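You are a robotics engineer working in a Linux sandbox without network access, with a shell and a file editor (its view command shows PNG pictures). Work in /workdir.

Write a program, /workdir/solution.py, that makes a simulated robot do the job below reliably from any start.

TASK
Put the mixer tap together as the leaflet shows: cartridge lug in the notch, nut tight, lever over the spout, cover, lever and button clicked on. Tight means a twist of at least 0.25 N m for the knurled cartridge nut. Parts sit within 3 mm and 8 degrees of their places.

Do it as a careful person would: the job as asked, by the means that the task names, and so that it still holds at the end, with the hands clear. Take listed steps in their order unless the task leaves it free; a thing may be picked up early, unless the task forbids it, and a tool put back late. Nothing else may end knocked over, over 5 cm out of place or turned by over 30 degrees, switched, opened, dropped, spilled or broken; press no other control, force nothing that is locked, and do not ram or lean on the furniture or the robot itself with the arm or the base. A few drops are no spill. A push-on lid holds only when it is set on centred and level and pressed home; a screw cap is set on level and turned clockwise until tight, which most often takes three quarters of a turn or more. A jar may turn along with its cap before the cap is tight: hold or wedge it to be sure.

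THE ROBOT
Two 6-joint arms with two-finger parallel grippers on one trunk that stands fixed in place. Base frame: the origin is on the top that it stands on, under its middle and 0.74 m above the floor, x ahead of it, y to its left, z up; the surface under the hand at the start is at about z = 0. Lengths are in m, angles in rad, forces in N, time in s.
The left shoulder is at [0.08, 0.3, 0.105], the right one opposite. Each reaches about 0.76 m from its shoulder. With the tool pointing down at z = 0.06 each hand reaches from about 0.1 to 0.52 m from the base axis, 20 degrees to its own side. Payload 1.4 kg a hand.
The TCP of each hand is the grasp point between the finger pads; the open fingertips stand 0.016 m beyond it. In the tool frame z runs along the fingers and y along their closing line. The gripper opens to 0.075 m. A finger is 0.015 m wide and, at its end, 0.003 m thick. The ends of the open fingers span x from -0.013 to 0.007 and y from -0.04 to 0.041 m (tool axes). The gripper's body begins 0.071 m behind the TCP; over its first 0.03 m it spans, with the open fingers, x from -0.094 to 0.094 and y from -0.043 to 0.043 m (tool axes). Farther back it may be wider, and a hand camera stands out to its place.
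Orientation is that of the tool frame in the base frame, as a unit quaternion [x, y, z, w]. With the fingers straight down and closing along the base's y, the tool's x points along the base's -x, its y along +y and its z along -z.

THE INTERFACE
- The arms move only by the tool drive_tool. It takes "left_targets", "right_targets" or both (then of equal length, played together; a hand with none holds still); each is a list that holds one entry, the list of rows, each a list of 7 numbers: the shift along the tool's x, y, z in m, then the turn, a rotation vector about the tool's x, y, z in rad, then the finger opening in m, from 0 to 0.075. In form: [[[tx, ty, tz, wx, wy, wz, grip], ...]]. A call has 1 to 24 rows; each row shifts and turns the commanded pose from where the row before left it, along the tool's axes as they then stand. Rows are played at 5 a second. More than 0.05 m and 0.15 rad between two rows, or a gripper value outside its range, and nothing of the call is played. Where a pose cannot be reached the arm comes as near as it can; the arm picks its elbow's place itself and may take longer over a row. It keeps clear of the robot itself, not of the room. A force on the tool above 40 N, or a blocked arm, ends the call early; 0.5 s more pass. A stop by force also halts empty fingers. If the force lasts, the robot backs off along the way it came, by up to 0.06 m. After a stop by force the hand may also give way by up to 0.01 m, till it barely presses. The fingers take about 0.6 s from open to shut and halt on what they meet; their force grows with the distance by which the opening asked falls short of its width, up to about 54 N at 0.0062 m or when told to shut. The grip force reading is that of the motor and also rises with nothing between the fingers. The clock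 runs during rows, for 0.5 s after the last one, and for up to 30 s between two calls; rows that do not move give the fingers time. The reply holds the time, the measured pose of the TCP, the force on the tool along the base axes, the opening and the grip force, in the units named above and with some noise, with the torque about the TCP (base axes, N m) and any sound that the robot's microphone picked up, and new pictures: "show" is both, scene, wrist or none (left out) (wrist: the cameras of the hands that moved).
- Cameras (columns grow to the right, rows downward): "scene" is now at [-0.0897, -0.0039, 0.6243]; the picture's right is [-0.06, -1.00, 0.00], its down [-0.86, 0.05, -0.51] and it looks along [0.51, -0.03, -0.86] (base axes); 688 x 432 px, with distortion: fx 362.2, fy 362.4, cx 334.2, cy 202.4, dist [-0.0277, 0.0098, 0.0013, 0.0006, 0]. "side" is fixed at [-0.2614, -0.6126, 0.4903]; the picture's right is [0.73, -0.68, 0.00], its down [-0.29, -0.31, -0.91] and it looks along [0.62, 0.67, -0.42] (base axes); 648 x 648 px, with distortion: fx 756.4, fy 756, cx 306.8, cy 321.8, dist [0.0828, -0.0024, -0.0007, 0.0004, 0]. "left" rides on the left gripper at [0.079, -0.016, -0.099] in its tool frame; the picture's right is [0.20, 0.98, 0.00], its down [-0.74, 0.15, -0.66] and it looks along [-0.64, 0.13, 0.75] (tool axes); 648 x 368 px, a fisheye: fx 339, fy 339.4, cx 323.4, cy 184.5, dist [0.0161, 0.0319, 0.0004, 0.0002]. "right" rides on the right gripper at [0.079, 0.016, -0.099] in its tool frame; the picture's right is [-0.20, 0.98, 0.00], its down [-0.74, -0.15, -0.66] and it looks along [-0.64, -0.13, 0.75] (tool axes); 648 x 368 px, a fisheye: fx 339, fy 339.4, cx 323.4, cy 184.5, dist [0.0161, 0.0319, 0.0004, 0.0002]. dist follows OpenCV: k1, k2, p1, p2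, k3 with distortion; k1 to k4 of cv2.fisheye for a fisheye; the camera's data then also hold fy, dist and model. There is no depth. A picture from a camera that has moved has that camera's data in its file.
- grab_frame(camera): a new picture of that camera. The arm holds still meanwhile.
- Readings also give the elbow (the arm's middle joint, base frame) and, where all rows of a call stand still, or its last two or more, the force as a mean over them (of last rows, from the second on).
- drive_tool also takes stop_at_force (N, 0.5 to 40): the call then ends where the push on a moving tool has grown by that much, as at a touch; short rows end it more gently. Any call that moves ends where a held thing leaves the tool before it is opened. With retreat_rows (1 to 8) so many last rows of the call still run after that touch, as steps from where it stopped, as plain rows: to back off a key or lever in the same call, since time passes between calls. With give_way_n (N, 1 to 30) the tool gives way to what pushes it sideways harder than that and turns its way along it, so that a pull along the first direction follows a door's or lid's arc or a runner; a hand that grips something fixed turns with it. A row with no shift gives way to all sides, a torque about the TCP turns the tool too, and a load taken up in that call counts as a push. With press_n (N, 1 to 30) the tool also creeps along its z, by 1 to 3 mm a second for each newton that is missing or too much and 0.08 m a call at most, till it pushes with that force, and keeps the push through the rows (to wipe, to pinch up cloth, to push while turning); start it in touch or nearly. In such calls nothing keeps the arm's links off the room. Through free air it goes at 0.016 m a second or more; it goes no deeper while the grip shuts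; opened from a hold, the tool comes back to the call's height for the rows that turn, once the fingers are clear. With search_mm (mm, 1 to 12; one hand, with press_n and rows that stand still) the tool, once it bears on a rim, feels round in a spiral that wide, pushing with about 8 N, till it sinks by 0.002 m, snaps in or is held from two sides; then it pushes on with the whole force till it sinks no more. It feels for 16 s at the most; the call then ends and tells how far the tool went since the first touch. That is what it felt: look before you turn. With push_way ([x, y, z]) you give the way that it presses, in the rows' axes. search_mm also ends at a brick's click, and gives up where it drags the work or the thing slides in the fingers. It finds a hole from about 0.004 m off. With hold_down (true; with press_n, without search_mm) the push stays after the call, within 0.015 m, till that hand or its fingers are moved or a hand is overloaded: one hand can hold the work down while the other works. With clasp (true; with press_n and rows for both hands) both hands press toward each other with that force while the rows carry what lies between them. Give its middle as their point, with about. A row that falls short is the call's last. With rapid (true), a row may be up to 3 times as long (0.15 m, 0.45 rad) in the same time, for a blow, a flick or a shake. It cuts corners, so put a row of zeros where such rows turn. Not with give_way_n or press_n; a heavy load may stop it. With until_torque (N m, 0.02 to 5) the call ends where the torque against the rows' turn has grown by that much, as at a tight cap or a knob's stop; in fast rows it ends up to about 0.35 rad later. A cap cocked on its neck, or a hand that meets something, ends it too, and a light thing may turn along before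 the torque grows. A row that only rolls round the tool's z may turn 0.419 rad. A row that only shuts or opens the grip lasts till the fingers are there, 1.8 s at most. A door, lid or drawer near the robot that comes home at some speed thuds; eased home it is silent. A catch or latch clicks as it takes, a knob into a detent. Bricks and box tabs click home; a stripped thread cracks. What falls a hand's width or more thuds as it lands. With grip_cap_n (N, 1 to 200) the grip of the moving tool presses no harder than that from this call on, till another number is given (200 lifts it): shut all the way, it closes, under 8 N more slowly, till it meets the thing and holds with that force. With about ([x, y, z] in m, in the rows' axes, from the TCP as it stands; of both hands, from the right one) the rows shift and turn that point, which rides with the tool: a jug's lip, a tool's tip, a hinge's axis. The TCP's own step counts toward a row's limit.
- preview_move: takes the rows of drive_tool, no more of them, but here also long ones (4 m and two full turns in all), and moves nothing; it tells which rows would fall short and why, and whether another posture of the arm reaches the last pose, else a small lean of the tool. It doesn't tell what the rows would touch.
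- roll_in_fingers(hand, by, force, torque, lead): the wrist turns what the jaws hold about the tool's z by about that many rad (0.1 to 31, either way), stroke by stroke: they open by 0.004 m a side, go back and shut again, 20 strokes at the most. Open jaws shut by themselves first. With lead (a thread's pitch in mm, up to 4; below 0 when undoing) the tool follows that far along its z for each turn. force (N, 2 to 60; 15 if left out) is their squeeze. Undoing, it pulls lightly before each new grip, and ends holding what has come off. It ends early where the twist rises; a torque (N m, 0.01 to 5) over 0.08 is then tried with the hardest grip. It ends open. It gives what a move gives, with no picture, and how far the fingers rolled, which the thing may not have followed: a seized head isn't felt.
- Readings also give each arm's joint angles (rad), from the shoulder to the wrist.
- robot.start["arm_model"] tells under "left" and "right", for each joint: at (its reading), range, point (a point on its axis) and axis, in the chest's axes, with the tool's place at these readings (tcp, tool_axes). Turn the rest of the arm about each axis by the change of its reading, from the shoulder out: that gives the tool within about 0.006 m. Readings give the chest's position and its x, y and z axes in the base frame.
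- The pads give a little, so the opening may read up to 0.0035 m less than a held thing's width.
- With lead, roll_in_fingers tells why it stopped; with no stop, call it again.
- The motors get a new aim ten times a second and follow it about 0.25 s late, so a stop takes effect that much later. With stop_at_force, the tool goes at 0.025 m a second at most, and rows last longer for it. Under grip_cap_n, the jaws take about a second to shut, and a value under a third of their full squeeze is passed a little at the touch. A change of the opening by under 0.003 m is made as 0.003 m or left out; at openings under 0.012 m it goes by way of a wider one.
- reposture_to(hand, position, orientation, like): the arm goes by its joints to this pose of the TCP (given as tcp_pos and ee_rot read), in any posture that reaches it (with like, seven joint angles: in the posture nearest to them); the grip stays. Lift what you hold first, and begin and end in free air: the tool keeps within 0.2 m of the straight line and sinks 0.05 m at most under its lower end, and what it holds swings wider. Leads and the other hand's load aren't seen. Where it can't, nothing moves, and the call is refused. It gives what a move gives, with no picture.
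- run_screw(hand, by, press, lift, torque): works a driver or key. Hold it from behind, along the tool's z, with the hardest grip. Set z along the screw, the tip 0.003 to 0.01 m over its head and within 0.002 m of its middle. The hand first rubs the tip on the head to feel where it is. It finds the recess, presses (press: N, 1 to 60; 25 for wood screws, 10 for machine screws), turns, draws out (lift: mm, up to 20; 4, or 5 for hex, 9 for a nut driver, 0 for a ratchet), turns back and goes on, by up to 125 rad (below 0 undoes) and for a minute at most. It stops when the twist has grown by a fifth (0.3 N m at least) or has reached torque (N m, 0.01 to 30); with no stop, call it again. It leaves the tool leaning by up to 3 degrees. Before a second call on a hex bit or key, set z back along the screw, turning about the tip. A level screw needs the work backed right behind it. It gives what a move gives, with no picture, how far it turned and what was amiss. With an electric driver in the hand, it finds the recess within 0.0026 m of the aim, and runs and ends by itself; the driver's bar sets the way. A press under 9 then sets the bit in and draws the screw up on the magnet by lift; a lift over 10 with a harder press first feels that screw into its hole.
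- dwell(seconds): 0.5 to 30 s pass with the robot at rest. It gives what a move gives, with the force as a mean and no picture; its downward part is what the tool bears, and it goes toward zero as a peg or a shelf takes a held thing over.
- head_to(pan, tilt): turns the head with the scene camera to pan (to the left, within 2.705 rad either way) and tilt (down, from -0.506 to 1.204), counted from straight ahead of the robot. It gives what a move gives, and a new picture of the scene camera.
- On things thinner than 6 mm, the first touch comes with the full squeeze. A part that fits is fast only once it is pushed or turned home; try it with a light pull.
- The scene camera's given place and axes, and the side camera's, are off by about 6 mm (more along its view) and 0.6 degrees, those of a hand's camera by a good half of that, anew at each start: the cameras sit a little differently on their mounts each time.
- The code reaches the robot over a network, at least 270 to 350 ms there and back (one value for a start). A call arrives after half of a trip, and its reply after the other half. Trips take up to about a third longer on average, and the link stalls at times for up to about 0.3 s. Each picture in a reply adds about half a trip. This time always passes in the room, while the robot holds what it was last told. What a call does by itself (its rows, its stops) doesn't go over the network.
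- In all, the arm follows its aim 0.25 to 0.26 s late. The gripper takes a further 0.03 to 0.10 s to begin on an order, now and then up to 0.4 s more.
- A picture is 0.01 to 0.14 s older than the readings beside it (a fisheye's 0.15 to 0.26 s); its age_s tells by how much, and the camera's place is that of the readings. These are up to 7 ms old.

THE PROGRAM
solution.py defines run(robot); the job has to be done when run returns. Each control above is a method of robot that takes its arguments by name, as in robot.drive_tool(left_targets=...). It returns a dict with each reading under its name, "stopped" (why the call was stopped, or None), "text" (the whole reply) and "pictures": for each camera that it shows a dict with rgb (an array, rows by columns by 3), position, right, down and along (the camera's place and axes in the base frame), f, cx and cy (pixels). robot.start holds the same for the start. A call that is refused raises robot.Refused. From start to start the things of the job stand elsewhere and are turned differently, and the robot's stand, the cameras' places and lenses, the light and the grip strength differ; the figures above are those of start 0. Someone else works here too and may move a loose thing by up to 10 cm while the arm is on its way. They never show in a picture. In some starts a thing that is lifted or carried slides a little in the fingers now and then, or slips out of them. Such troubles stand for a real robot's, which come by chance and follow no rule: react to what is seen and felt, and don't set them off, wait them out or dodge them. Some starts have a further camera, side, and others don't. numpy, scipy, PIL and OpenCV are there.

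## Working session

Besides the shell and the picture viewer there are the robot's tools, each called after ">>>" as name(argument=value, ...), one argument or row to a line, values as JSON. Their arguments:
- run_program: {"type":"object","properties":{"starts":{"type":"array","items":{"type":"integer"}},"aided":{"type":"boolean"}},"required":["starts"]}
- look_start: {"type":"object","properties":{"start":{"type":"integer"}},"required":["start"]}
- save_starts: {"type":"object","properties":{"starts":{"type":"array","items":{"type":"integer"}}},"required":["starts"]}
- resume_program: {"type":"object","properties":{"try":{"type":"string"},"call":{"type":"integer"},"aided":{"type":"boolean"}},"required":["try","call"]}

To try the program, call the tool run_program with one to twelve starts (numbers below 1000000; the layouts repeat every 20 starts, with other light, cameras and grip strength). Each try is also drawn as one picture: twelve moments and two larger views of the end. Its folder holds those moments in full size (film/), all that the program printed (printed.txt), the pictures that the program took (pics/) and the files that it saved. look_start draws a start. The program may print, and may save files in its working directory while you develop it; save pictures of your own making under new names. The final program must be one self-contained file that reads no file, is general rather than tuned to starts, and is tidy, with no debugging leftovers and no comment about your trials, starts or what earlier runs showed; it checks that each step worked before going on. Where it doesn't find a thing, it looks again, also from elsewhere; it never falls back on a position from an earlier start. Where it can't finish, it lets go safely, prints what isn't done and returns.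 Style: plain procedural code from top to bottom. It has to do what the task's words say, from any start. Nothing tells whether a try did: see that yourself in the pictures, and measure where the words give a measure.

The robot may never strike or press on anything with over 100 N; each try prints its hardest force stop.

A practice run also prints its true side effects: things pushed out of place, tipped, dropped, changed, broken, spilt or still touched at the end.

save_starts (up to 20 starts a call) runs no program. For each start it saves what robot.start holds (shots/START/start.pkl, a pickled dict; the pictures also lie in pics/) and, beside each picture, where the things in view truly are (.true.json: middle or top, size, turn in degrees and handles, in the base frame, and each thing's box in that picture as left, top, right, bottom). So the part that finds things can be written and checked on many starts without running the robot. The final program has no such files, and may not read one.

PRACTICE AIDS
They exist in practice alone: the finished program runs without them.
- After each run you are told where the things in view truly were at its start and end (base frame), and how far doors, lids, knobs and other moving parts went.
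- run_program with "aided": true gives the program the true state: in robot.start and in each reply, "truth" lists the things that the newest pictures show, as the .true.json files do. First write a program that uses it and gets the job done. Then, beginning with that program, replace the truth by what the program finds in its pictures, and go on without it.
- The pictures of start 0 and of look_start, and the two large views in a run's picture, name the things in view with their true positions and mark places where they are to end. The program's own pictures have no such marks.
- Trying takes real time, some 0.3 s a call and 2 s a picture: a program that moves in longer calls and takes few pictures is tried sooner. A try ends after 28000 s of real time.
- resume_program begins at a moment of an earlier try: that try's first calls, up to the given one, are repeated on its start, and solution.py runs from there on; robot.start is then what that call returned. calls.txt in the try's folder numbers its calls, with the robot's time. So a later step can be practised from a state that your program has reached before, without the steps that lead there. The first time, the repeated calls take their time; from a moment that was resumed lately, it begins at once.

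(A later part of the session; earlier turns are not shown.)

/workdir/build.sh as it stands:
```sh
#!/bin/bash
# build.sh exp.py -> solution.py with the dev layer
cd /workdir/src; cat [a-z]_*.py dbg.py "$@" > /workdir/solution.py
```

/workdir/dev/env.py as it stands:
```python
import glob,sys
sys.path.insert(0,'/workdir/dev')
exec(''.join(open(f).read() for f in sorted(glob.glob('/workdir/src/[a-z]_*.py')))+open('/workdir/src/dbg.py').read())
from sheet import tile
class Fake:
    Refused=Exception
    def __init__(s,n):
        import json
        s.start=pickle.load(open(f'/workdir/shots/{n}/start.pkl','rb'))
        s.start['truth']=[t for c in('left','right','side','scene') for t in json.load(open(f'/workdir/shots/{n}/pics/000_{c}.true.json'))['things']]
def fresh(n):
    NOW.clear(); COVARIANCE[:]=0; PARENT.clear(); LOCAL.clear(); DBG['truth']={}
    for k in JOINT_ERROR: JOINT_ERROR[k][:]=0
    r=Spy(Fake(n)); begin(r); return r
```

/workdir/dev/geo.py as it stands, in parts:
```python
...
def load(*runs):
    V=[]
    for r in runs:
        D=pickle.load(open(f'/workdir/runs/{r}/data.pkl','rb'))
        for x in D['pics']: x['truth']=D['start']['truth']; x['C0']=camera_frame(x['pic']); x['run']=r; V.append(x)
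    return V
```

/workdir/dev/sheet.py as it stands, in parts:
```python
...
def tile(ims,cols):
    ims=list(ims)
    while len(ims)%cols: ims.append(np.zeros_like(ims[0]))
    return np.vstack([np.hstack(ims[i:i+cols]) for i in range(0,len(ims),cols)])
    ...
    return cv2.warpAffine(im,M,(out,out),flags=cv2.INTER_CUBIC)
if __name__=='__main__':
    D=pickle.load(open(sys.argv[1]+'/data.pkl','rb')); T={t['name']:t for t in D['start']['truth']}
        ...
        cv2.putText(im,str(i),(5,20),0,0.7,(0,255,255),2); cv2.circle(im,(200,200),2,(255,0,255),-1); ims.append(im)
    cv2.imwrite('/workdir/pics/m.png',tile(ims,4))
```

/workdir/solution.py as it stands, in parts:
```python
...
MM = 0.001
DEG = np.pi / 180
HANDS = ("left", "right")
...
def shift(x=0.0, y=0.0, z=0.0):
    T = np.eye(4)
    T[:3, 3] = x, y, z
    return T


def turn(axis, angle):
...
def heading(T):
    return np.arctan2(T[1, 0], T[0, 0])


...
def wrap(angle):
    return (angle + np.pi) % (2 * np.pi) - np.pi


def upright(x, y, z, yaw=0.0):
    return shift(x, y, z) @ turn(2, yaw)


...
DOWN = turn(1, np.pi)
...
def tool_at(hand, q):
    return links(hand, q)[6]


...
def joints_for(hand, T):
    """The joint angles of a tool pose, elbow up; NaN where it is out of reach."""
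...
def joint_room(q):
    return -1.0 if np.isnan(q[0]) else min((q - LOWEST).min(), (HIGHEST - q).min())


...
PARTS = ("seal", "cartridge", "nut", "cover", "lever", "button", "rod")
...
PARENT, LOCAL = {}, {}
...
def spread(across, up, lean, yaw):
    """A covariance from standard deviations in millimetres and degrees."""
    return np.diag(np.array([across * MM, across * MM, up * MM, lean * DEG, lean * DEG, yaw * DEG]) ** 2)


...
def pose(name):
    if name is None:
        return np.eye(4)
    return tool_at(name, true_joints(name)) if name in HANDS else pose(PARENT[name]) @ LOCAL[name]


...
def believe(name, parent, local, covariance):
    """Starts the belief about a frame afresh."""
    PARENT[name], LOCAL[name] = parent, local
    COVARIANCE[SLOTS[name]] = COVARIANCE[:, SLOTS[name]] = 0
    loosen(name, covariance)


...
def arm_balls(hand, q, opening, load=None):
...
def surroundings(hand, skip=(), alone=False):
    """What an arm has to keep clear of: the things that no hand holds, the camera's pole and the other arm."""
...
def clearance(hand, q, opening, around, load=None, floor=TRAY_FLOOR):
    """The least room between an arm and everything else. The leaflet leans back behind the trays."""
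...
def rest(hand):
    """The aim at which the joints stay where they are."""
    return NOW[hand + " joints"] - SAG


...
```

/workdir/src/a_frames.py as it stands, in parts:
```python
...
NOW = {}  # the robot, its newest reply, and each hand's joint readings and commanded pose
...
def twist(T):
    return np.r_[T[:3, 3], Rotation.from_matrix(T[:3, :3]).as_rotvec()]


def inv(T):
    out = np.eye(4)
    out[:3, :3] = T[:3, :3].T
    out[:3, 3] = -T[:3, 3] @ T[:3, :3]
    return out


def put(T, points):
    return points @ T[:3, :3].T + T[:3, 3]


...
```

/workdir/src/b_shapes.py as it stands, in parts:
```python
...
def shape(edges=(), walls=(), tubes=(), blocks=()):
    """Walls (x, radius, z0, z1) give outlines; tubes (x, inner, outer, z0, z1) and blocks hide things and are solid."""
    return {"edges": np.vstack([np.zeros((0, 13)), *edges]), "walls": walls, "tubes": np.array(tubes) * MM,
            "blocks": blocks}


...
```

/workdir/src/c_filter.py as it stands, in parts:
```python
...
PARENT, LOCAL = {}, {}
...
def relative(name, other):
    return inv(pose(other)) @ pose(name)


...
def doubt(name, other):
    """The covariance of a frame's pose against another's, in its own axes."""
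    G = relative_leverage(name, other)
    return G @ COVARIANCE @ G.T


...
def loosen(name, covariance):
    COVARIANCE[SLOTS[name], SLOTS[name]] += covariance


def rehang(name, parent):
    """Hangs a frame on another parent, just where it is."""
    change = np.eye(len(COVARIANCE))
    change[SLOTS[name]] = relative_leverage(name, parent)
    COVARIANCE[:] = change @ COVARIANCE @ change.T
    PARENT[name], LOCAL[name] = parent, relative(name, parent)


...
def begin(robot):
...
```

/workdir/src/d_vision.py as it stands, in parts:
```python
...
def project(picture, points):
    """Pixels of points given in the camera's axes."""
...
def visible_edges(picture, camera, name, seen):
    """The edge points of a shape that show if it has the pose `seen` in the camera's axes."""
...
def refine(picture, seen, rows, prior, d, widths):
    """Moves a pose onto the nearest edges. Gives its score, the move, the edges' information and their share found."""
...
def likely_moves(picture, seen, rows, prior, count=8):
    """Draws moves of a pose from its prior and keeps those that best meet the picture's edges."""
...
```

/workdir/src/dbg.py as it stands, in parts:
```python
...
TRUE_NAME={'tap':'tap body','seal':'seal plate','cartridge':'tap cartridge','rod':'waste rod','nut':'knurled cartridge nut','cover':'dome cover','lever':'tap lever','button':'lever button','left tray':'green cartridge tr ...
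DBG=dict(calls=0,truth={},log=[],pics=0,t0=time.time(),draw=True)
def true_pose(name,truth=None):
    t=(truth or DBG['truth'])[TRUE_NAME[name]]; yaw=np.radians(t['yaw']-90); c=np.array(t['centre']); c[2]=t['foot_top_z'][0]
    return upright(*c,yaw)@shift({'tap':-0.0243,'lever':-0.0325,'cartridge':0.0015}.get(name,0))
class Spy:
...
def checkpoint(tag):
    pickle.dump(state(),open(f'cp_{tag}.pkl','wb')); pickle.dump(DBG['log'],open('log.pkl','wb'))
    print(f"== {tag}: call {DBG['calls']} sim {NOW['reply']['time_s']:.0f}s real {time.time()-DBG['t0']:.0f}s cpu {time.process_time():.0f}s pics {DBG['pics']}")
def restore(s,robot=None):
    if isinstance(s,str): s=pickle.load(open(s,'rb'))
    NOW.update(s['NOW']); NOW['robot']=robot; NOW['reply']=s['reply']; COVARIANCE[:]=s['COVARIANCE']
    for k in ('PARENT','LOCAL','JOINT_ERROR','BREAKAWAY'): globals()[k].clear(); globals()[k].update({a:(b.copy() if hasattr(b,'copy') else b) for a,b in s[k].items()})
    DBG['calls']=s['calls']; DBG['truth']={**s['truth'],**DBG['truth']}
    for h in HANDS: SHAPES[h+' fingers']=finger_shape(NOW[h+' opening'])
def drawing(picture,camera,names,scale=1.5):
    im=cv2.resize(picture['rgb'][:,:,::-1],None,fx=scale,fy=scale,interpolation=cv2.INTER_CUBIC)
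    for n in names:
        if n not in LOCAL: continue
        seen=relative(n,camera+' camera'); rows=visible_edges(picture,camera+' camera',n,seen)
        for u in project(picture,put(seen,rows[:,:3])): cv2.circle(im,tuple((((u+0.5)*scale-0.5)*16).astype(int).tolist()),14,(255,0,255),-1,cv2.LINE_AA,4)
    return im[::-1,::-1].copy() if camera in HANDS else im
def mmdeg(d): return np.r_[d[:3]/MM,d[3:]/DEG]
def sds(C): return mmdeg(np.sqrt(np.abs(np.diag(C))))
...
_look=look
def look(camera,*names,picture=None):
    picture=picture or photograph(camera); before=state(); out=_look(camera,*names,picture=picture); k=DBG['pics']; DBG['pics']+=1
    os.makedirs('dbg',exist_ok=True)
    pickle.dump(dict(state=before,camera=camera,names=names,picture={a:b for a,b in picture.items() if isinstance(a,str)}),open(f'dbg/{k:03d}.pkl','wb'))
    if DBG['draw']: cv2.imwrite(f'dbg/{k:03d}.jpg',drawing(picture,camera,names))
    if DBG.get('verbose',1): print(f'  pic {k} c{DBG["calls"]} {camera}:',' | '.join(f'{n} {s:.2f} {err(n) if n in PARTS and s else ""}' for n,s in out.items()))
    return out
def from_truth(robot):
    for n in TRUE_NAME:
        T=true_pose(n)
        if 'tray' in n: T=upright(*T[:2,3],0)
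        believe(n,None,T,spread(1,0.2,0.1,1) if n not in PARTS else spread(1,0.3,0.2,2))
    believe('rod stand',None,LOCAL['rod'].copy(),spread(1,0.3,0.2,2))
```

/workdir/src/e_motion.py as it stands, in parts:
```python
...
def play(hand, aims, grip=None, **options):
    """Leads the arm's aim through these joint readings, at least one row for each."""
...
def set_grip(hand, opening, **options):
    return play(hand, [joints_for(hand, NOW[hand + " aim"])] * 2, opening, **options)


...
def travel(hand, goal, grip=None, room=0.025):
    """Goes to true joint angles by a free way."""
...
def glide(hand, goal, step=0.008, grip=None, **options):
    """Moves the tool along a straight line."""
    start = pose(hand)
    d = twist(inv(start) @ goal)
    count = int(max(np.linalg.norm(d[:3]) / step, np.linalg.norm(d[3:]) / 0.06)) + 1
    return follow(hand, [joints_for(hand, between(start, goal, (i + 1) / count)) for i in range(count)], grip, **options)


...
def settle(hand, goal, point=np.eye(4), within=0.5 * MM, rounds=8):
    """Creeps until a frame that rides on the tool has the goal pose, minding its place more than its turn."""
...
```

```bash
cd /workdir
cd src && cat > f_plan.py <<'EOF'
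# ---------------------------------------------------------------- choosing grips

#               height of the fingertips on the part, its width there, the height of its foot on the tap, the rim it passes
FITTING = {"seal": (5.5, 33.6, 83, 112), "cartridge": (29, 24.4, 95, 112), "nut": (8, 50, 100, 112),
           "cover": (12, 57.2, 100, 153), "lever": (7, 42, 138, 153), "button": (3, 18.6, 163, 169),
           "rod": (82, 13.4, 40, 72)}
KEYED = ("cartridge", "lever")
TUBE = -44 * MM
PARKED = {hand: np.array([side * 0.35, -0.1, 1.1, 1.35, 0, 0]) for hand, side in zip(HANDS, (1, -1))}


def seat(name, height=None):
    """The pose on the tap of a part that is home, or of one whose foot is at this height."""
    return shift(TUBE if name == "rod" else 0, 0, FITTING[name][2] * MM if height is None else height)


def grip_frame(tips, yaw, lean):
    """The tool's pose in the axes of an upright thing that it holds, leaning, with its fingertips at this height."""
    height = tips + 0.005 * np.sin(lean) + 0.006 * np.cos(lean)
    return upright(0, 0, height, yaw) @ turn(1, -lean) @ DOWN @ shift(-0.002, 0, -0.010)


def open_for(name):
    return min(FITTING[name][1] * MM + 0.026, 0.075)


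def ease(hand, tool, rises, opening, around):
    """How comfortably an arm holds a pose and these heights above it: below 0 where it cannot."""
    joints = [joints_for(hand, shift(z=rise) @ tool) for rise in rises]
    room = min(map(joint_room, joints))
    if room < 0.07:
        return -1.0
    free = min(clearance(hand, q, opening, around, floor=-0.005) for q in joints)
    return -1.0 if free < 0.002 else min(room, 0.3) + 20 * min(free, 0.012)


def ease_on_table(hand, name, place, yaw, lean, around):
    if name == "lever" and abs(np.sin(yaw - heading(place))) > 0.6:
        return -1.0
    tool = shift(*place[:3, 3]) @ grip_frame(FITTING[name][0] * MM, yaw, lean)
    return ease(hand, tool, (0, 0.045), open_for(name), around)


def ease_on_tap(hand, name, yaw, lean, around):
    tips, width, foot, rim = np.array(FITTING[name]) * MM
    low = {"seal": rim - tips + 0.003, "rod": rim - 0.012}.get(name, foot)
    tool = shift(*(pose("tap") @ seat(name, low))[:3, 3]) @ grip_frame(tips, yaw, lean)
    return ease(hand, tool, (0, rim - low + 0.015), min(width + 0.012, 0.075), around)


def choose_grip(name, place=None):
    """The hand, lean and yaws at the part and at the tap that do best for bringing it there, with their worth."""
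    place = pose(name) if place is None else place
    yaws, best = np.arange(-150, 151, 10) * DEG, (0, None)
    for hand in HANDS:
        around = surroundings(hand, skip=(name,), alone=True)
        for lean in np.arange(10, 56, 5) * DEG:
            there = yaws + (wrap(heading(pose("tap")) - heading(place)) if name in KEYED else 0)
            put_ease = np.array([ease_on_tap(hand, name, yaw, lean, around) for yaw in there])
            for i, yaw in enumerate(yaws):
                j = i if name in KEYED else np.argmax(put_ease)
                if put_ease[j] - 0.4 * lean + 1 > best[0] and put_ease[j] > 0:
                    take_ease = ease_on_table(hand, name, place, yaw, lean, around)
                    worth = min(take_ease, put_ease[j]) + 0.1 * max(take_ease, put_ease[j]) - 0.4 * lean + 0.9
                    if take_ease > 0 and worth > best[0]:
                        best = worth, (hand, lean, yaw, there[j])
    return best


def watching_joints(hand, spot, busy):
    """A pose from which a hand's camera sees a spot across the other hand's view, clear of that arm's poses `busy`."""
    other = HANDS[hand == "left"]
    things, balls = surroundings(hand, alone=True)
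    around = things, np.vstack([balls] + [arm_balls(other, q, 0.06) for q in busy])
    sight = (tool_at(other, busy[0]) @ LOCAL[other + " camera"])[:2, 3] - spot[:2]
    best = (0, None)
    for yaw in np.arange(-170, 171, 10) * DEG:
        for lean in (15, 25, 35, 45):
            for back in (0.07, 0.1, 0.13, 0.17):
                tool = upright(*spot, yaw) @ shift(-back, 0, 0.02 + back * (55 - lean) / 110) @ grip_frame(0, 0, lean * DEG)
                q = joints_for(hand, tool)
                worth = abs(np.sin(np.arctan2(sight[1], sight[0]) - yaw)) + 1 - 3 * back + min(joint_room(q), 0.2)
                if joint_room(q) > 0.08 and worth > best[0] and clearance(hand, q, 0.075, around) > 0.025:
                    best = worth, q
    return best[1]


EOF
cd ../dev; cat > t.py <<'EOF'
exec(open('/workdir/dev/env.py').read())
os.chdir('/tmp')
for n in range(20):
    r=fresh(n); from_truth(r); t=time.time(); s=f"{n:2d} {LOCAL['tap'][:2,3]} {heading(LOCAL['tap'])/DEG:4.0f}"
    for name in PARTS:
        w,g=choose_grip(name)
        s+=f" | {name[:3]} "+('  none         ' if g is None else f"{g[0][0]} {g[1]/DEG:2.0f} {g[2]/DEG:4.0f} {wrap(g[3])/DEG:4.0f} {w-0.9+0.4*g[1]:.2f}")
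        believe(name,'tap',seat(name),spread(1,1,1,1))
    print(s,f'{time.time()-t:.0f}s')
print(pose('left')[:3,3],tool_at('left',PARKED['left']))
EOF
python3 t.py
```

```text
 0 [0.26 0.01] -118 | sea l 15 -130  -70 0.45 | car l 20   90 -118 0.41 | nut l 15 -120  -60 0.48 | cov r 25  -70   40 0.46 | lev r 25  -30   32 0.59 | but r 25  -70   70 0.46 | rod r 25  -60   60 0.59 4s
 1 [0.26 0.01] -161 | sea l 15 -130  -80 0.45 | car l 15 -120  -11 0.44 | nut l 15 -120  -30 0.48 | cov r 25  -70   60 0.46 | lev r 20   30   49 0.53 | but r 25  -70   50 0.46 | rod r 25  -60   30 0.59 4s
 2 [0.31 0.  ] -164 | sea l 15 -130  -50 0.44 | car l 20 -110   -4 0.47 | nut l 20 -110  -10 0.48 | cov r 25  -70   30 0.46 | lev r 25   10   26 0.59 | but r 25  -90   40 0.46 | rod r 25  -60   30 0.58 3s
 3 [ 0.25 -0.03]   15 | sea l 15 -130  -50 0.45 | car l 20    0  -75 0.59 | nut l 15 -120  -40 0.46 | cov r 20  -80   60 0.43 | lev   none          | but r 25  -70   50 0.46 | rod r 25  -60   30 0.59 4s
 4 [ 0.41 -0.04]  171 | sea l 25 -100  -60 0.46 | car l 35  -90  -10 0.59 | nut l 25  -90  -60 0.48 | cov r 25  -70   40 0.44 | lev r 25   30   21 0.58 | but r 30  -80   30 0.47 | rod r 30  -60    0 0.55 3s
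 5 [ 0.36 -0.01]  -31 | sea l 20 -100  -50 0.46 | car l 25   50  -71 0.59 | nut l 20  -90  -50 0.48 | cov r 25  -70   50 0.46 | lev   none          | but r 25  -90   40 0.45 | rod r 35  -60    0 0.58 3s
 6 [0.24 0.01]   66 | sea l 15 -100  -40 0.45 | car l 20  -60  -84 0.59 | nut l 15 -110  -80 0.48 | cov r 25  -60   60 0.46 | lev l 40    0 -114 0.57 | but r 25  -60   70 0.46 | rod r 20  -40   60 0.59 3s
 7 [ 0.41 -0.15]   90 | sea r 15    0   30 0.45 | car r 25   60   60 0.58 | nut r 25   30   60 0.48 | cov r 25  -40   40 0.46 | lev   none          | but r 25 -110   30 0.46 | rod r 30  -70   60 0.56 3s
 8 [0.27 0.04]  172 | sea l 15 -100  -50 0.45 | car l 15 -100  -18 0.50 | nut l 15 -110  -50 0.48 | cov l 25  -70  -40 0.46 | lev l 25  -30  -38 0.59 | but r 25  -60   60 0.46 | rod r 25  -50   30 0.49 4s
 9 [ 0.25 -0.05]  113 | sea r 15   80   60 0.44 | car l 20  -90  -67 0.59 | nut l 15 -120  -60 0.45 | cov r 20  -80   50 0.43 | lev l 35  -30  -97 0.59 | but r 25  -70   30 0.46 | rod r 30  -60   90 0.59 4s
10 [ 0.37 -0.04]   14 | sea r 25   30   30 0.46 | car l 25   20  -56 0.59 | nut l 25  -90  -40 0.48 | cov r 25  -70   30 0.46 | lev   none          | but r 25  -90   40 0.46 | rod r 20  -40   30 0.56 3s
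11 [0.28 0.  ] -140 | sea l 15 -130  -40 0.45 | car l 20 -120   10 0.36 | nut l 15 -120  -80 0.45 | cov r 25  -70   70 0.46 | lev r 25  -10   30 0.59 | but r 25  -70   50 0.46 | rod r 25  -60   40 0.59 3s
12 [ 0.28 -0.04]   76 | sea r 15   80   40 0.44 | car l 20  -40  -54 0.59 | nut l 20 -110  -70 0.48 | cov r 25  -70   40 0.46 | lev l 45  -10 -114 0.59 | but r 25  -70   40 0.46 | rod r 20  -50   70 0.58 4s
13 [0.39 0.01] -180 | sea l 20 -100  -40 0.46 | car l 30  -90    0 0.59 | nut l 20  -90  -40 0.48 | cov r 30  -70   40 0.46 | lev r 30   20   20 0.59 | but r 30  -80   60 0.47 | rod r 30  -60   20 0.51 3s
14 [ 0.28 -0.04]  155 | sea r 15   80   70 0.44 | car l 25  -90  -25 0.59 | nut l 20 -110  -30 0.48 | cov r 25  -70   60 0.46 | lev l 35  -30  -55 0.59 | but r 25  -70   70 0.46 | rod r 20  -50   20 0.47 4s
15 [ 0.32 -0.03] -169 | sea r 15   80   50 0.44 | car l 25 -110   -9 0.46 | nut l 20 -110  -30 0.48 | cov r 25  -70   40 0.46 | lev r 25    0   11 0.58 | but r 25  -70   50 0.46 | rod r 25  -60   20 0.59 3s
16 [ 0.28 -0.14] -170 | sea r 10    0   40 0.42 | car l 35 -120  -20 0.54 | nut r 15   40    0 0.48 | cov r 25  -90   10 0.46 | lev r 20   30   40 0.58 | but r 25 -120   20 0.46 | rod r 20  -70   20 0.59 4s
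17 [ 0.34 -0.04]  173 | sea r 15   30   40 0.45 | car l 25 -100  -17 0.57 | nut l 20 -110  -40 0.48 | cov r 25  -80   50 0.46 | lev r 25   30   23 0.59 | but r 25 -100   40 0.46 | rod r 25  -60   10 0.55 4s
18 [ 0.26 -0.01] -150 | sea l 15 -130  -40 0.45 | car l 15 -120   -0 0.37 | nut l 15 -120  -60 0.45 | cov r 25  -70   60 0.46 | lev r 25    0   30 0.59 | but r 25  -70   50 0.46 | rod r 25  -60   30 0.59 4s
19 [ 0.35 -0.  ]  -74 | sea l 20 -100  -60 0.46 | car l 25   80  -84 0.56 | nut l 20  -90  -60 0.48 | cov r 25  -30   50 0.46 | lev r 30  -30   76 0.59 | but r 25  -90   50 0.44 | rod r 30  -60   90 0.52 3s
[0.4  0.29 0.11] [[-0.66 -0.34  0.67  0.35]
 [-0.24  0.94  0.24  0.41]
 [-0.71  0.   -0.7   0.35]
 [ 0.    0.    0.    1.  ]]
```

```bash
cd /workdir/src && cat > xlib.py <<'EOF'
STIFF=np.array([70,80,80,15,15,15.])
def show(tag,name,ref='tap'):
    d=mmdeg(twist(inv(seat(name))@relative(name,ref))); r=NOW['reply']; h=PARENT[name] if PARENT[name] in HANDS else 'left'
    print(f'   {tag} c{DBG["calls"]} rel {d.round(1)} sd {sds(doubt(name,ref))[:4].round(2)} F {r[h+"_wrist_force"]} w {r[h+"_gripper_width"]}')
def tru(name):
    t=DBG['truth'][TRUE_NAME[name]]; print('   TRUE',name,((inv(true_pose('tap')@seat(name,0))@true_pose(name))[:3,3]/MM).round(1),'yaw',t['yaw']-DBG['truth']['tap body']['yaw'],'tilt',t['tilt'],t['foot_top_z'],TRUE_NAME[name] in DBG['fresh'],'tap',DBG['truth']['tap body']['centre'],DBG['truth']['tap body']['yaw'])
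def near_tray(name): return min(('left tray','right tray'),key=lambda n:np.linalg.norm(relative(name,n)[:2,3]))
def fetch(name,hand,lean,yaw,force=200):
    other=HANDS[hand=='left']
    tool=lambda rise:shift(*pose(name)[:3,3])@shift(z=rise)@grip_frame(FITTING[name][0]*MM,yaw,lean)
    if clearance(hand,joints_for(hand,tool(0.045)),0.075,surroundings(hand,skip=(name,)),floor=-1)<0.03: travel(other,PARKED[other])
    travel(hand,joints_for(hand,tool(0.045)),open_for(name)); tray=near_tray(name)
    look(hand,tray,name)
    glide(hand,tool(0.002)); look(hand,tray,name)
    ok=settle(hand,tool(0),within=1.0*MM,rounds=4)
    print('   grasp',ok,mmdeg(twist(inv(tool(0))@pose(hand))))
    set_grip(hand,0,grip_cap_n=force); print('   width',NOW[hand+' opening'],NOW['reply'][hand+'_grasp_force'])
    rehang(name,hand); T=LOCAL[name]; mid=put(T,np.array([0,0,FITTING[name][0]*MM+0.005]))
    LOCAL[name]=shift(0,-mid[1],0)@T; loosen(name,spread(0.7,0.4,1.2,1.5))
    glide(hand,shift(z=0.045)@pose(hand),step=0.012); T=LOCAL[name]
    look(hand,tray,name); print('   in hand moved',mmdeg(twist(inv(T)@LOCAL[name])),'sd',sds(doubt(name,hand)))
def goal_for(name,height,yaw=None):
    T=pose('tap')@seat(name,height)
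    return T if name in KEYED else T@turn(2,wrap((heading(pose(name)) if yaw is None else yaw)-heading(T)))
def bring(name,hand,yaw,lean,watch=True):
    other=HANDS[hand=='left']; rim=FITTING[name][3]*MM
    held=lambda:inv(LOCAL[name]); spin=yaw-heading(relative(hand,name)@inv(grip_frame(0,0,lean)))
    qs=[joints_for(hand,goal_for(name,z,spin)@held()) for z in (rim+0.02,rim-0.015)]
    q=watching_joints(other,(pose('tap')@seat(name,rim))[:3,3],qs)
    travel(other,PARKED[other] if q is None else q,0.075)
    look(other,'tap')
    travel(hand,qs[0]); look(hand,'tap',name); show('own',name); look(other,'tap',name); show('other',name)
    glide(hand,goal_for(name,rim+0.004)@held()); settle(hand,goal_for(name,rim+0.003),LOCAL[name],1.0*MM,3); show('near',name)
    look(hand,'tap',name); show('own',name); look(other,'tap',name); show('other',name)
    settle(hand,goal_for(name,rim+0.002),LOCAL[name]); show('settled',name)
def lower(name,hand,z0,z1,step=0.0025):
    for z in np.arange(z0-step,z1-1e-6,-step):
        settle(hand,goal_for(name,z),LOCAL[name],0.7*MM,2); show(f'z {z/MM:.1f}',name)
def release(name,hand,rise=0.04):
    w=FITTING[name][1]*MM; play(hand,[rest(hand)]*2,min(w+0.014,0.075)); rehang(name,'tap')
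    glide(hand,shift(z=rise)@pose(hand),step=0.012)
def start(robot):
    robot=Spy(robot); begin(robot); from_truth(robot); P=robot.start['pictures']
    look('scene','left tray','right tray','tap',*PARTS,picture=P['scene'])
    for h in HANDS: look(h,h+' fingers',picture=P[h])
    return robot
def resume(robot,path):
    robot=Spy(robot); restore(path,robot); return robot
EOF
cat > x2.py <<'EOF'
def run(robot):
    start(robot)
    for name in ('seal','cartridge'):
        hand,lean,yaw,there=choose_grip(name)[1]; other=HANDS[hand=='left']
        fetch(name,hand,lean,yaw,25); checkpoint(name+'_held')
        bring(name,hand,there,lean); checkpoint(name+'_over'); tru(name)
        lower(name,hand,0.114,0.1085 if name=='seal' else 0.094); look(other,'tap',name); tru(name); checkpoint(name+'_in')
        release(name,hand); believe(name,'tap',seat(name),spread(1,4,1,3)); look(hand,'tap',name); look(other,'tap',name); look('scene','tap'); tru(name); show('end',name); checkpoint(name+'_done')
EOF
../build.sh xlib.py x2.py
```

```text
(no output)
```

>>> run_program(
  starts=[2],
  aided=true,
)

```text
start 2: the program ran to its end; ended at 124 s after 87 calls; force stops 0; side effects: none; picture: runs/009_start2/film.png
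truly, at the start (base frame, m): tap body middle [0.286, -0.004, 0.056], turned -74.0 degrees; seal plate middle [0.235, 0.185, 0.011], turned -90.0 degrees; tap cartridge middle [0.31, 0.253, 0.034], turned -180.0 degrees; waste rod middle [0.41, -0.305, 0.053], turned -90.0 degrees; knurled cartridge nut middle [0.4, 0.19, 0.017], turned -90.0 degrees; dome cover middle [0.395, -0.22, 0.024], turned -90.0 degrees; tap lever middle [0.267, -0.225, 0.021], turned -90.0 degrees; lever button middle [0.26, -0.305, 0.011], turned -90.0 degrees; green lever tray middle [0.32, -0.26, 0.02], turned -90.0 degrees; green cartridge tray middle [0.32, 0.22, 0.006], turned -90.0 degrees; mixer tap leaflet middle [0.572, -0.006, 0.133], turned -90.0 degrees; blue bulb tray middle [0.52, -0.524, -0.184], turned -90.0 degrees
truly, at the end (base frame, m): tap body middle [0.286, -0.004, 0.056], turned -74.0 degrees; seal plate middle [0.309, 0.003, 0.09], turned -15.0 degrees; tap cartridge middle [0.31, 0.003, 0.131], turned -74.0 degrees; waste rod middle [0.41, -0.305, 0.053], turned -90.0 degrees; knurled cartridge nut middle [0.4, 0.19, 0.017], turned -90.0 degrees; dome cover middle [0.395, -0.22, 0.024], turned -90.0 degrees; tap lever middle [0.267, -0.225, 0.021], turned -90.0 degrees; lever button middle [0.26, -0.305, 0.011], turned -90.0 degrees; green lever tray middle [0.32, -0.26, 0.02], turned -90.0 degrees; mixer tap leaflet middle [0.572, -0.006, 0.133], turned -90.0 degrees; green cartridge tray middle [0.32, 0.22, 0.006], turned -90.0 degrees
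24] F [0.2, -1.1, -0.6] w 0.0233
  pic 20 c53 right: tap 0.51  | cartridge 0.25 err [ 1.5  0.7 -0.2] yaw -0 tilt 0.5/1
   other c53 rel [-1.7 -1.2 36.9 -0.3  0.5 -0.2] sd [0.49 0.3  0.61 0.24] F [0.2, -1.1, -0.6] w 0.0233
   near c56 rel [-0.2 -0.5 19.2 -0.2 -0.1 -0.1] sd [1.54 1.64 1.93 0.47] F [-0.7, -0.7, -0.4] w 0.0233
  pic 21 c57 left: tap 0.67  | cartridge 0.65 err [0.8 0.4 0.6] yaw 0 tilt 0.5/2
   own c57 rel [ 0.4 -0.5 18.7 -0.6 -0.  -0.1] sd [0.43 0.27 0.52 0.2 ] F [-0.7, -0.7, -0.4] w 0.0233
  pic 22 c58 right: tap 0.50  | cartridge 0.45 err [0.8 0.4 0.6] yaw 0 tilt 0.5/2
   other c58 rel [ 0.4 -0.5 18.7 -0.6 -0.  -0.1] sd [0.43 0.27 0.52 0.2 ] F [-0.7, -0.7, -0.4] w 0.0233
   settled c66 rel [ 0.2 -0.8 19.  -0.1 -0.1  0.1] sd [1.81 1.7  1.72 0.43] F [0.2, 0.2, -1.2] w 0.0233
== cartridge_over: call 66 sim 100s real 110s cpu 5s pics 23
   TRUE cartridge [  0.5  -1.1 114. ] yaw 0.0 tilt 1 [0.114, 0.173] True tap [0.286, -0.004, 0.056] -74.0
   z 111.5 c68 rel [-1.1  0.2 18.5  0.   0.   0.2] sd [1.87 1.78 1.8  0.45] F [-0.4, 0.6, -1.5] w 0.0233
   z 109.0 c70 rel [-0.3  0.3 13.  -0.1 -0.   0.1] sd [1.97 1.96 2.03 0.49] F [-1.8, 0.3, -1.8] w 0.0233
   z 106.5 c72 rel [-0.1  0.6 11.2  0.   0.   0. ] sd [2.02 2.04 2.14 0.51] F [0.3, 0.1, -2.2] w 0.0233
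   z 104.0 c74 rel [-0.2  0.4  9.5 -0.1 -0.   0. ] sd [2.04 2.08 2.18 0.52] F [-1.0, 1.3, -0.7] w 0.0233
   z 101.5 c75 rel [-0.4  0.2  6.5 -0.2 -0.1  0.1] sd [2.07 2.12 2.21 0.53] F [-1.4, 2.4, -2.6] w 0.0233
   z 99.0 c77 rel [-0.1  0.4  6.4  0.2  0.1  0. ] sd [2.11 2.16 2.31 0.54] F [0.2, 0.0, 1.8] w 0.0233
   z 96.5 c79 rel [0.  0.6 6.2 0.4 0.1 0. ] sd [2.12 2.17 2.35 0.54] F [0.1, -2.0, 3.4] w 0.0233
   z 94.0 c81 rel [0.2 1.1 6.1 0.5 0.2 0.1] sd [2.17 2.19 2.35 0.55] F [1.3, 0.0, 4.5] w 0.0233
  pic 23 c82 right: tap 0.51  | cartridge 0.44 err [ 1.3 -1.  -1. ] yaw 0 tilt 0.6/1
   TRUE cartridge [  0.8  -0.1 102. ] yaw 0.0 tilt 1 [0.102, 0.16] True tap [0.286, -0.004, 0.056] -74.0
== cartridge_in: call 82 sim 118s real 137s cpu 6s pics 24
  pic 24 c85 left: tap 0.74  | cartridge 0.70 err [ 1.8  0.7 -1.2] yaw -0 tilt 0.7/1
  pic 25 c86 right: tap 0.51  | cartridge 0.41 err [ 1.8  0.7 -1.2] yaw -0 tilt 0.7/1
  pic 26 c87 scene: tap 0.75 
   TRUE cartridge [  0.8  -0.1 102. ] yaw 0.0 tilt 1 [0.102, 0.16] True tap [0.286, -0.004, 0.056] -74.0
   end c87 rel [-0.7 -0.5  5.9 -0.5 -0.5 -0.7] sd [0.56 0.33 0.82 0.35] F [0.2, 0.4, -0.1] w 0.0381
== cartridge_done: call 87 sim 122s real 143s cpu 6s pics 27
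```

```bash
cd /workdir; head -48 runs/009_start2/printed.txt | cut -c1-150; cat > dev/mont.py <<'EOF'
import sys,cv2,numpy as np
from sheet import tile
run=sys.argv[1]; ks=[int(k) for k in sys.argv[2].split(',')]; ims=[]
for k in ks:
    im=cv2.imread(f'/workdir/runs/{run}/dbg/{k:03d}.jpg'); h,w=im.shape[:2]; im=im[h-552:,w//2-300:w//2+300] if h==552 else im[:552,w//2-300:w//2+300]
    im=cv2.resize(im,(480,442),interpolation=cv2.INTER_AREA); cv2.putText(im,str(k),(5,20),0,0.7,(0,255,255),2); ims.append(im)
cv2.imwrite('/workdir/pics/m.png',tile(ims,3))
EOF
cd dev; python3 mont.py 009_start2 4,5,9,10,12,16,21,22,25
```

```text
  pic 0 c0 scene: left tray 0.86  | right tray 0.86  | tap 0.78  | seal 0.84 err [-0.  -0.2 -0. ] yaw -0 tilt 0.0/0 | cartridge 0.77 err [ 0.2 -0.   0
  pic 1 c0 left: left fingers 0.82 
  pic 2 c0 right: right fingers 0.84 
  pic 3 c2 left: left tray 0.85  | seal 0.83 err [-0.1 -0.1 -0.1] yaw -0 tilt 0.0/0
  pic 4 c4 left: left tray 0.82  | seal 0.79 err [-0.1 -0.1 -0.1] yaw -0 tilt 0.0/0
   grasp True [0.1  0.7  0.52 0.39 0.19 0.01]
   width 0.034 22.1
  pic 5 c9 left: left tray 0.85  | seal 0.80 err [ 0.1 -0.   0.9] yaw -0 tilt 0.9/1
   in hand moved [-0.5   0.1   0.47 -0.32  0.42  0.07] sd [0.49 0.59 0.66 0.87 0.92 2.56]
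== seal_held: call 9 sim 18s real 18s cpu 2s pics 6
  pic 6 c11 right: tap 0.70 
  pic 7 c13 left: tap 0.72  | seal 0.80 err [ 1.  -0.5 -1.6] yaw 0 tilt 0.7/1
   own c13 rel [ 3.6 -1.  50.4 -0.7  0.4 63.6] sd [0.45 0.55 0.59 0.7 ] F [0.0, 1.1, 0.5] w 0.034
  pic 8 c14 right: tap 0.69  | seal 0.72 err [0.3 0.4 0.2] yaw 1 tilt 1.3/1
   other c14 rel [ 4.  -2.  52.3 -1.2 -0.7 63.5] sd [0.32 0.34 0.29 0.62] F [0.0, 1.1, 0.5] w 0.034
   near c18 rel [ 0.2  0.4 29.5 -0.5  0.2 63.4] sd [1.75 1.72 2.   0.73] F [0.6, -0.8, -0.4] w 0.034
  pic 9 c19 left: tap 0.71  | seal 0.79 err [0.2 0.7 0.5] yaw 1 tilt 1.2/2
   own c19 rel [ 0.4 -0.4 28.5 -1.1  0.8 63.6] sd [0.34 0.43 0.45 0.54] F [0.6, -0.8, -0.4] w 0.034
  pic 10 c20 right: tap 0.70  | seal 0.76 err [0.4 0.5 0.3] yaw 1 tilt 1.1/2
   other c20 rel [ 0.3 -0.2 28.3 -1.   0.8 63.5] sd [0.27 0.3  0.31 0.54] F [0.6, -0.8, -0.4] w 0.034
   settled c28 rel [ 0.3  0.2 31.1 -0.  -0.1 63.5] sd [1.74 1.74 2.05 0.66] F [0.4, -0.3, -0.8] w 0.034
== seal_over: call 28 sim 46s real 50s cpu 3s pics 11
   TRUE seal [  1.5   0.3 114. ] yaw 63.0 tilt 1 [0.114, 0.127] True tap [0.286, -0.004, 0.056] -74.0
   z 111.5 c30 rel [ 0.6 -0.5 27.8 -0.2 -0.1 63.5] sd [1.87 1.87 2.16 0.68] F [-0.2, -0.4, 0.0] w 0.034
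   z 109.0 c31 rel [-0.2 -0.4 25.5 -0.1  0.2 63.5] sd [1.94 1.93 2.22 0.69] F [-1.0, 0.6, -0.1] w 0.034
  pic 11 c32 right: tap 0.68  | seal 0.00 
   TRUE seal [  1.2  -0.7 108. ] yaw 63.0 tilt 1 [0.108, 0.121] True tap [0.286, -0.004, 0.056] -74.0
== seal_in: call 32 sim 50s real 56s cpu 3s pics 12
  pic 12 c35 left: tap 0.71  | seal 0.82 err [ 1.5 -0.7 -1.3] yaw -59 tilt 0.4/0
  pic 13 c36 right: tap 0.69  | seal 0.00 
  pic 14 c37 scene: tap 0.76 
   TRUE seal [ 0.3 -0.4 84. ] yaw 59.0 tilt 0 [0.084, 0.096] True tap [0.286, -0.004, 0.056] -74.0
   end c37 rel [-0.7  0.3 -0.2 -0.3 -0.3 -0. ] sd [0.53 0.74 1.14 0.89] F [0.0, 0.4, 0.5] w 0.0477
== seal_done: call 37 sim 54s real 61s cpu 4s pics 15
  pic 15 c39 left: left tray 0.85  | cartridge 0.71 err [-0.3  0.4 -0.1] yaw -0 tilt 0.1/0
  pic 16 c41 left: left tray 0.82  | cartridge 0.75 err [-0.5  0.3  0. ] yaw 0 tilt 0.2/0
   grasp False [-1.07  0.32 -2.33 -0.51  0.19  0.32]
   width 0.0233 22.2
  pic 17 c48 left: left tray 0.85  | cartridge 0.72 err [-1.2  0.2  1.2] yaw -0 tilt 1.5/2
   in hand moved [-0.17  0.72  0.21  1.58  0.14 -0.66] sd [0.48 0.35 0.55 0.3  0.54 1.59]
== cartridge_held: call 48 sim 73s real 76s cpu 4s pics 18
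  pic 18 c50 right: tap 0.53 
  pic 19 c52 left: tap 0.77  | cartridge 0.68 err [ 1.5  0.7 -0.2] yaw -0 tilt 0.5/1
   own c52 rel [-1.7 -1.2 36.9 -0.3  0.5 -0.2] sd [0.49 0.3  0.61 0.24] F [0.2, -1.1, -0.6] w 0.0233
  pic 20 c53 right: tap 0.51  | cartridge 0.25 err [ 1.5  0.7 -0.2] yaw -0 tilt 0.5/1
   other c53 rel [-1.7 -1.2 36.9 -0.3  0.5 -0.2] sd [0.49 0.3  0.61 0.24] F [0.2, -1.1, -0.6] w 0.0233
   near c56 rel [-0.2 -0.5 19.2 -0.2 -0.1 -0.1] sd [1.54 1.64 1.93 0.47] F [-0.7, -0.7, -0.4] w 0.0233
  pic 21 c57 left: tap 0.67  | cartridge 0.65 err [0.8 0.4 0.6] yaw 0 tilt 0.5/2
```

View /workdir/pics/m.png

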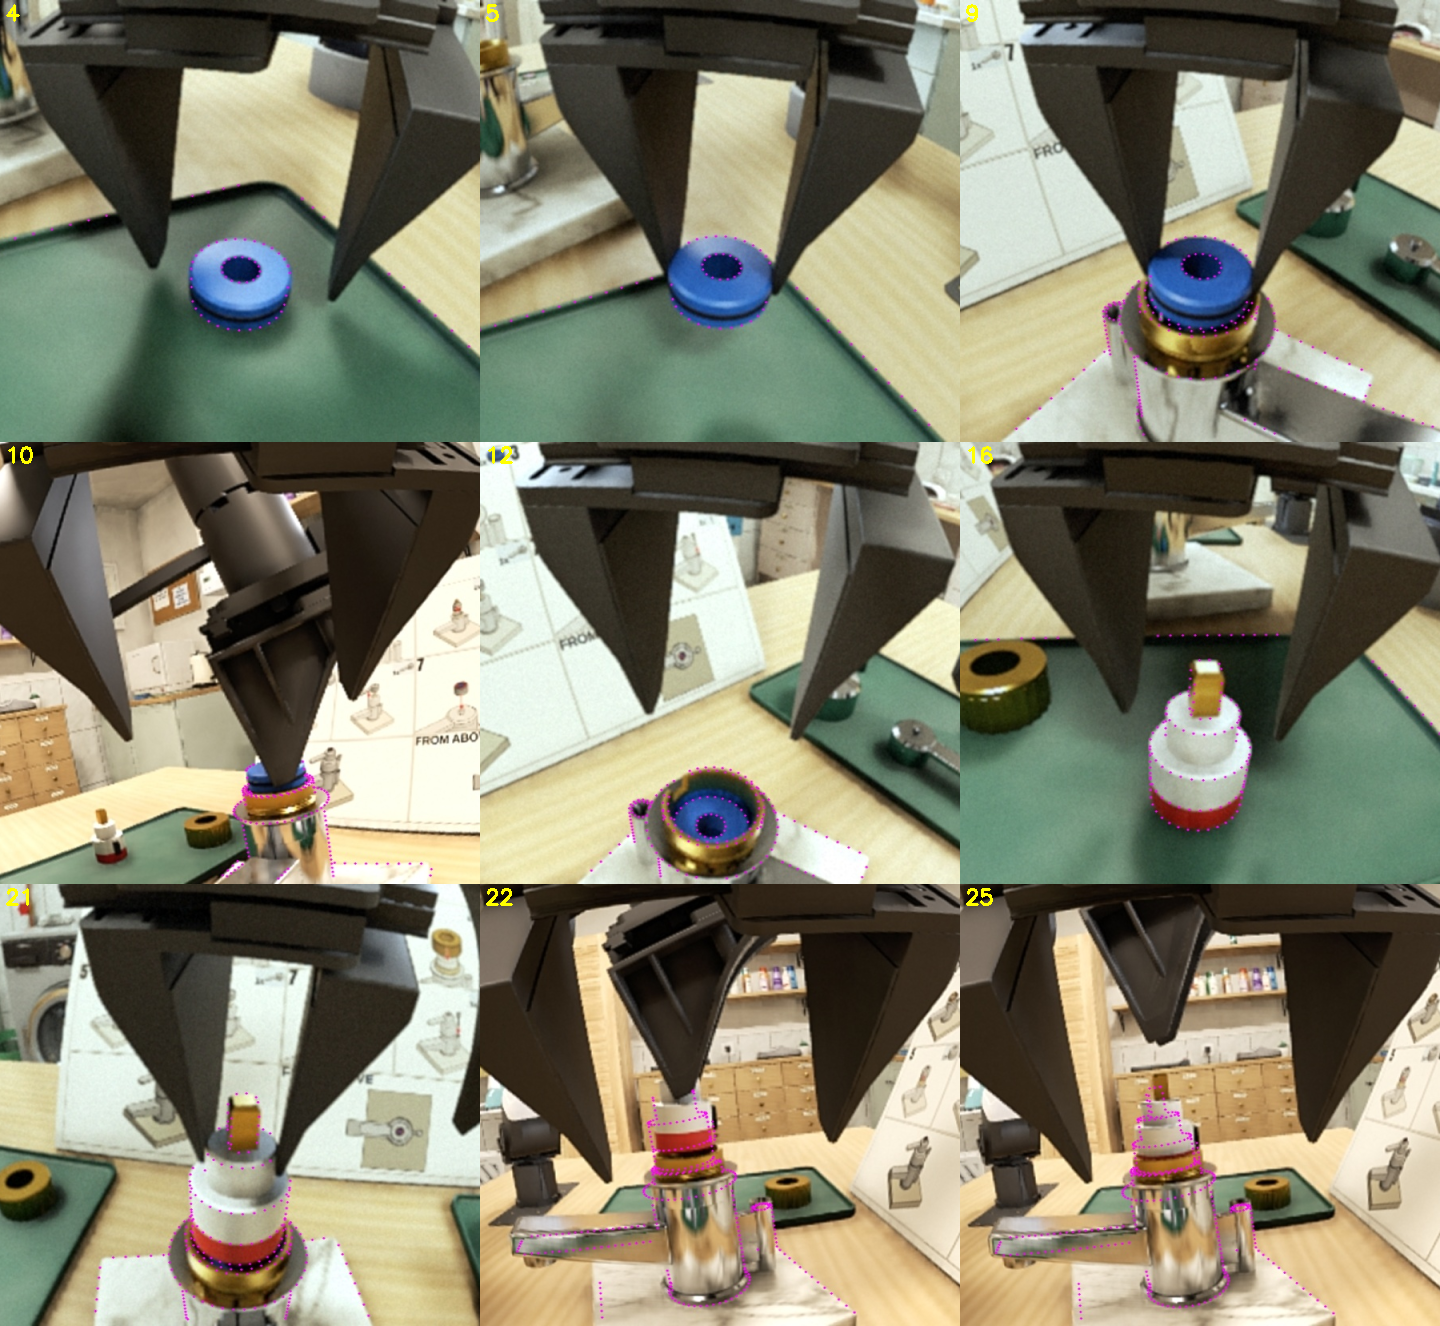

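```bash
cd /workdir/dev; cat > t.py <<'EOF'
exec(open('/workdir/dev/env.py').read())
ims=[]
for k in (18,):
    D=pickle.load(open(f'/workdir/runs/009_start2/dbg/{k:03d}.pkl','rb')); restore(D['state']); pic=D['picture']; cam=D['camera']+' camera'
    ims.append(drawing(pic,D['camera'],['tap','left tray','nut'],2)[250:,200:1000])
    seen=relative('tap',cam); rows=visible_edges(pic,cam,'tap',seen); prior=doubt('tap',cam)+spread(.15,.15,.1,.1); print(sds(prior),len(rows))
    res=[refine(pic,seen,rows,prior,d,(2.0,1.3)) for i in range(5) for d in likely_moves(pic,seen,rows,prior)]
    for r in sorted(res,key=lambda r:-r[0])[:30:2]: print(round(r[0],1),mmdeg(r[1]),round(r[3],2),round(r[1]@np.linalg.solve(prior,r[1]),1))
    print(_look(D['camera'],'left tray','nut','tap',picture=pic)); print(mmdeg(twist(inv(seen)@relative('tap',cam))))
    ims.append(drawing(pic,D['camera'],['tap','left tray','nut'],2)[250:,200:1000])
cv2.imwrite('/workdir/pics/m.png',tile(ims,2))
EOF
python3 t.py
```

```text
[4.38 3.26 3.85 0.64 0.81 0.56] 246
292.7 [  6.58 -12.78   6.61  -1.18   0.35   1.72] 0.66 19.2
288.0 [  6.69 -12.3    6.67  -1.19   0.31   1.65] 0.65 18.4
286.7 [  6.09 -12.25   6.3   -0.98   0.57   1.93] 0.65 19.7
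284.2 [  6.43 -12.32   6.43  -1.04   0.51   1.87] 0.65 19.7
276.3 [  5.51 -11.09   6.21  -0.77   0.62   1.81] 0.63 17.3
270.1 [ 5.92 -8.87  6.42 -0.62  0.55  1.46] 0.61 14.9
260.4 [ 0.31 -0.8   3.   -0.74 -0.41 -0.54] 0.56 3.3
257.7 [ 0.27 -0.92  2.95 -0.73 -0.36 -0.51] 0.55 2.9
254.6 [ 0.37 -0.57  3.01 -0.71 -0.36 -0.52] 0.55 3.1
253.0 [ 0.3   1.74  0.13  0.31 -0.24 -0.24] 0.56 1.3
253.0 [ 0.3   1.74  0.13  0.31 -0.24 -0.24] 0.56 1.3
252.1 [-2.38 -3.26  7.58 -0.49  1.37  0.39] 0.55 6.2
250.7 [-0.46  1.9  -1.43  0.42  0.03 -0.03] 0.55 0.5
248.8 [-0.49  2.36 -1.24  0.49  0.01 -0.11] 0.55 0.7
245.2 [-1.77 -2.37  7.22 -0.61  1.02  0.12] 0.53 5.0
{'left tray': np.float64(0.5594137405419788), 'nut': np.float64(0.7549132233360532), 'tap': np.float64(0.5153832101680531)}
[  7.25 -13.25   5.85  -0.63   0.35   3.06]
```

View /workdir/pics/m.png

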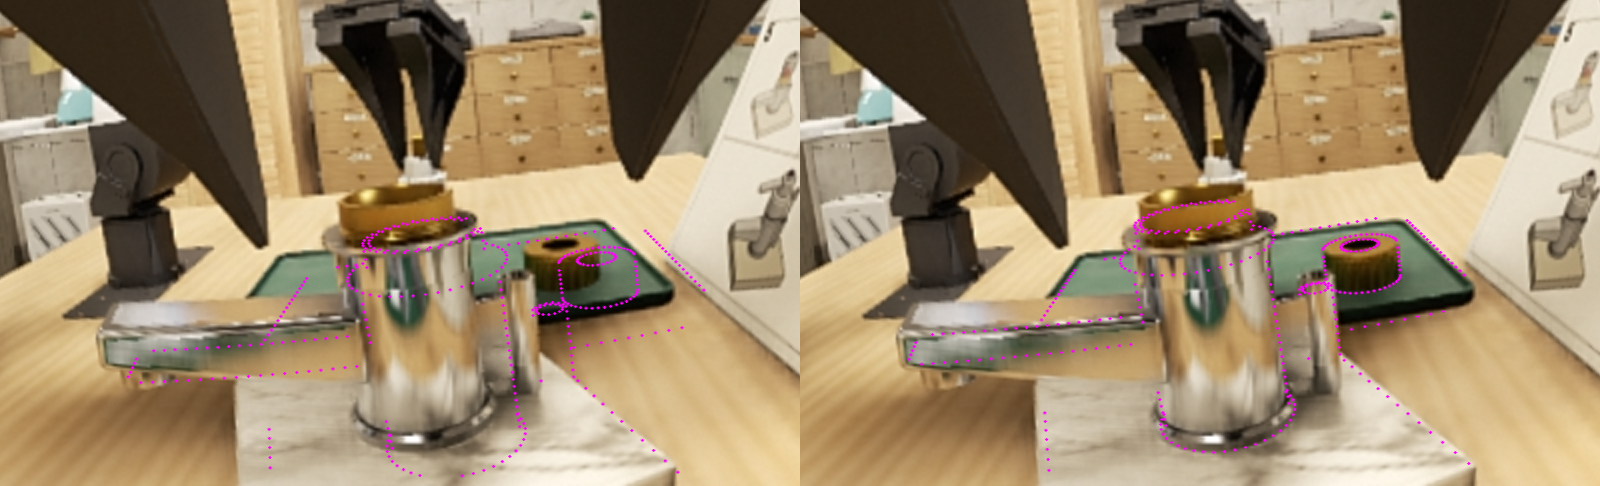

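```bash
cd /workdir/dev; cat > t.py <<'EOF'
exec(open('/workdir/dev/env.py').read())
D=pickle.load(open('/workdir/runs/005_start0/data.pkl','rb')); B=pickle.load(open('ba.pkl','rb'))
T=true_pose('tap',{t['name']:t for t in D['start']['truth']})
ims=[]
def rect(pic,C,T,target,half,out=460):
    # virtual upright pinhole view toward target
    eye=put(inv(T),C[:3,3]); z=np.array(target)*MM-eye; d=np.linalg.norm(z); z/=d; x=np.cross(z,[0,0,1]); x/=np.linalg.norm(x); y=np.cross(z,x)
    g=np.linspace(-half,half,out)*MM; P=np.array(target)*MM+g[None,:,None]*x+g[:,None,None]*y
    uv=project(pic,put(inv(C)@T,P)); im=cv2.remap(pic['rgb'][:,:,::-1],uv.astype(np.float32),None,cv2.INTER_CUBIC)
    return im,eye
if __name__=='__main__':
  for k in (36,38,40,41,42,43):
    im,eye=rect(D['pics'][k]['pic'],B[k][0],T,(30,0,65),92); cv2.putText(im,f'{k} {(eye/MM).round()}',(5,20),0,0.6,(0,0,255),2); ims.append(im)
  cv2.imwrite('/workdir/pics/m.png',tile(ims,3))
EOF
python3 t.py
```

```text
(no output)
```

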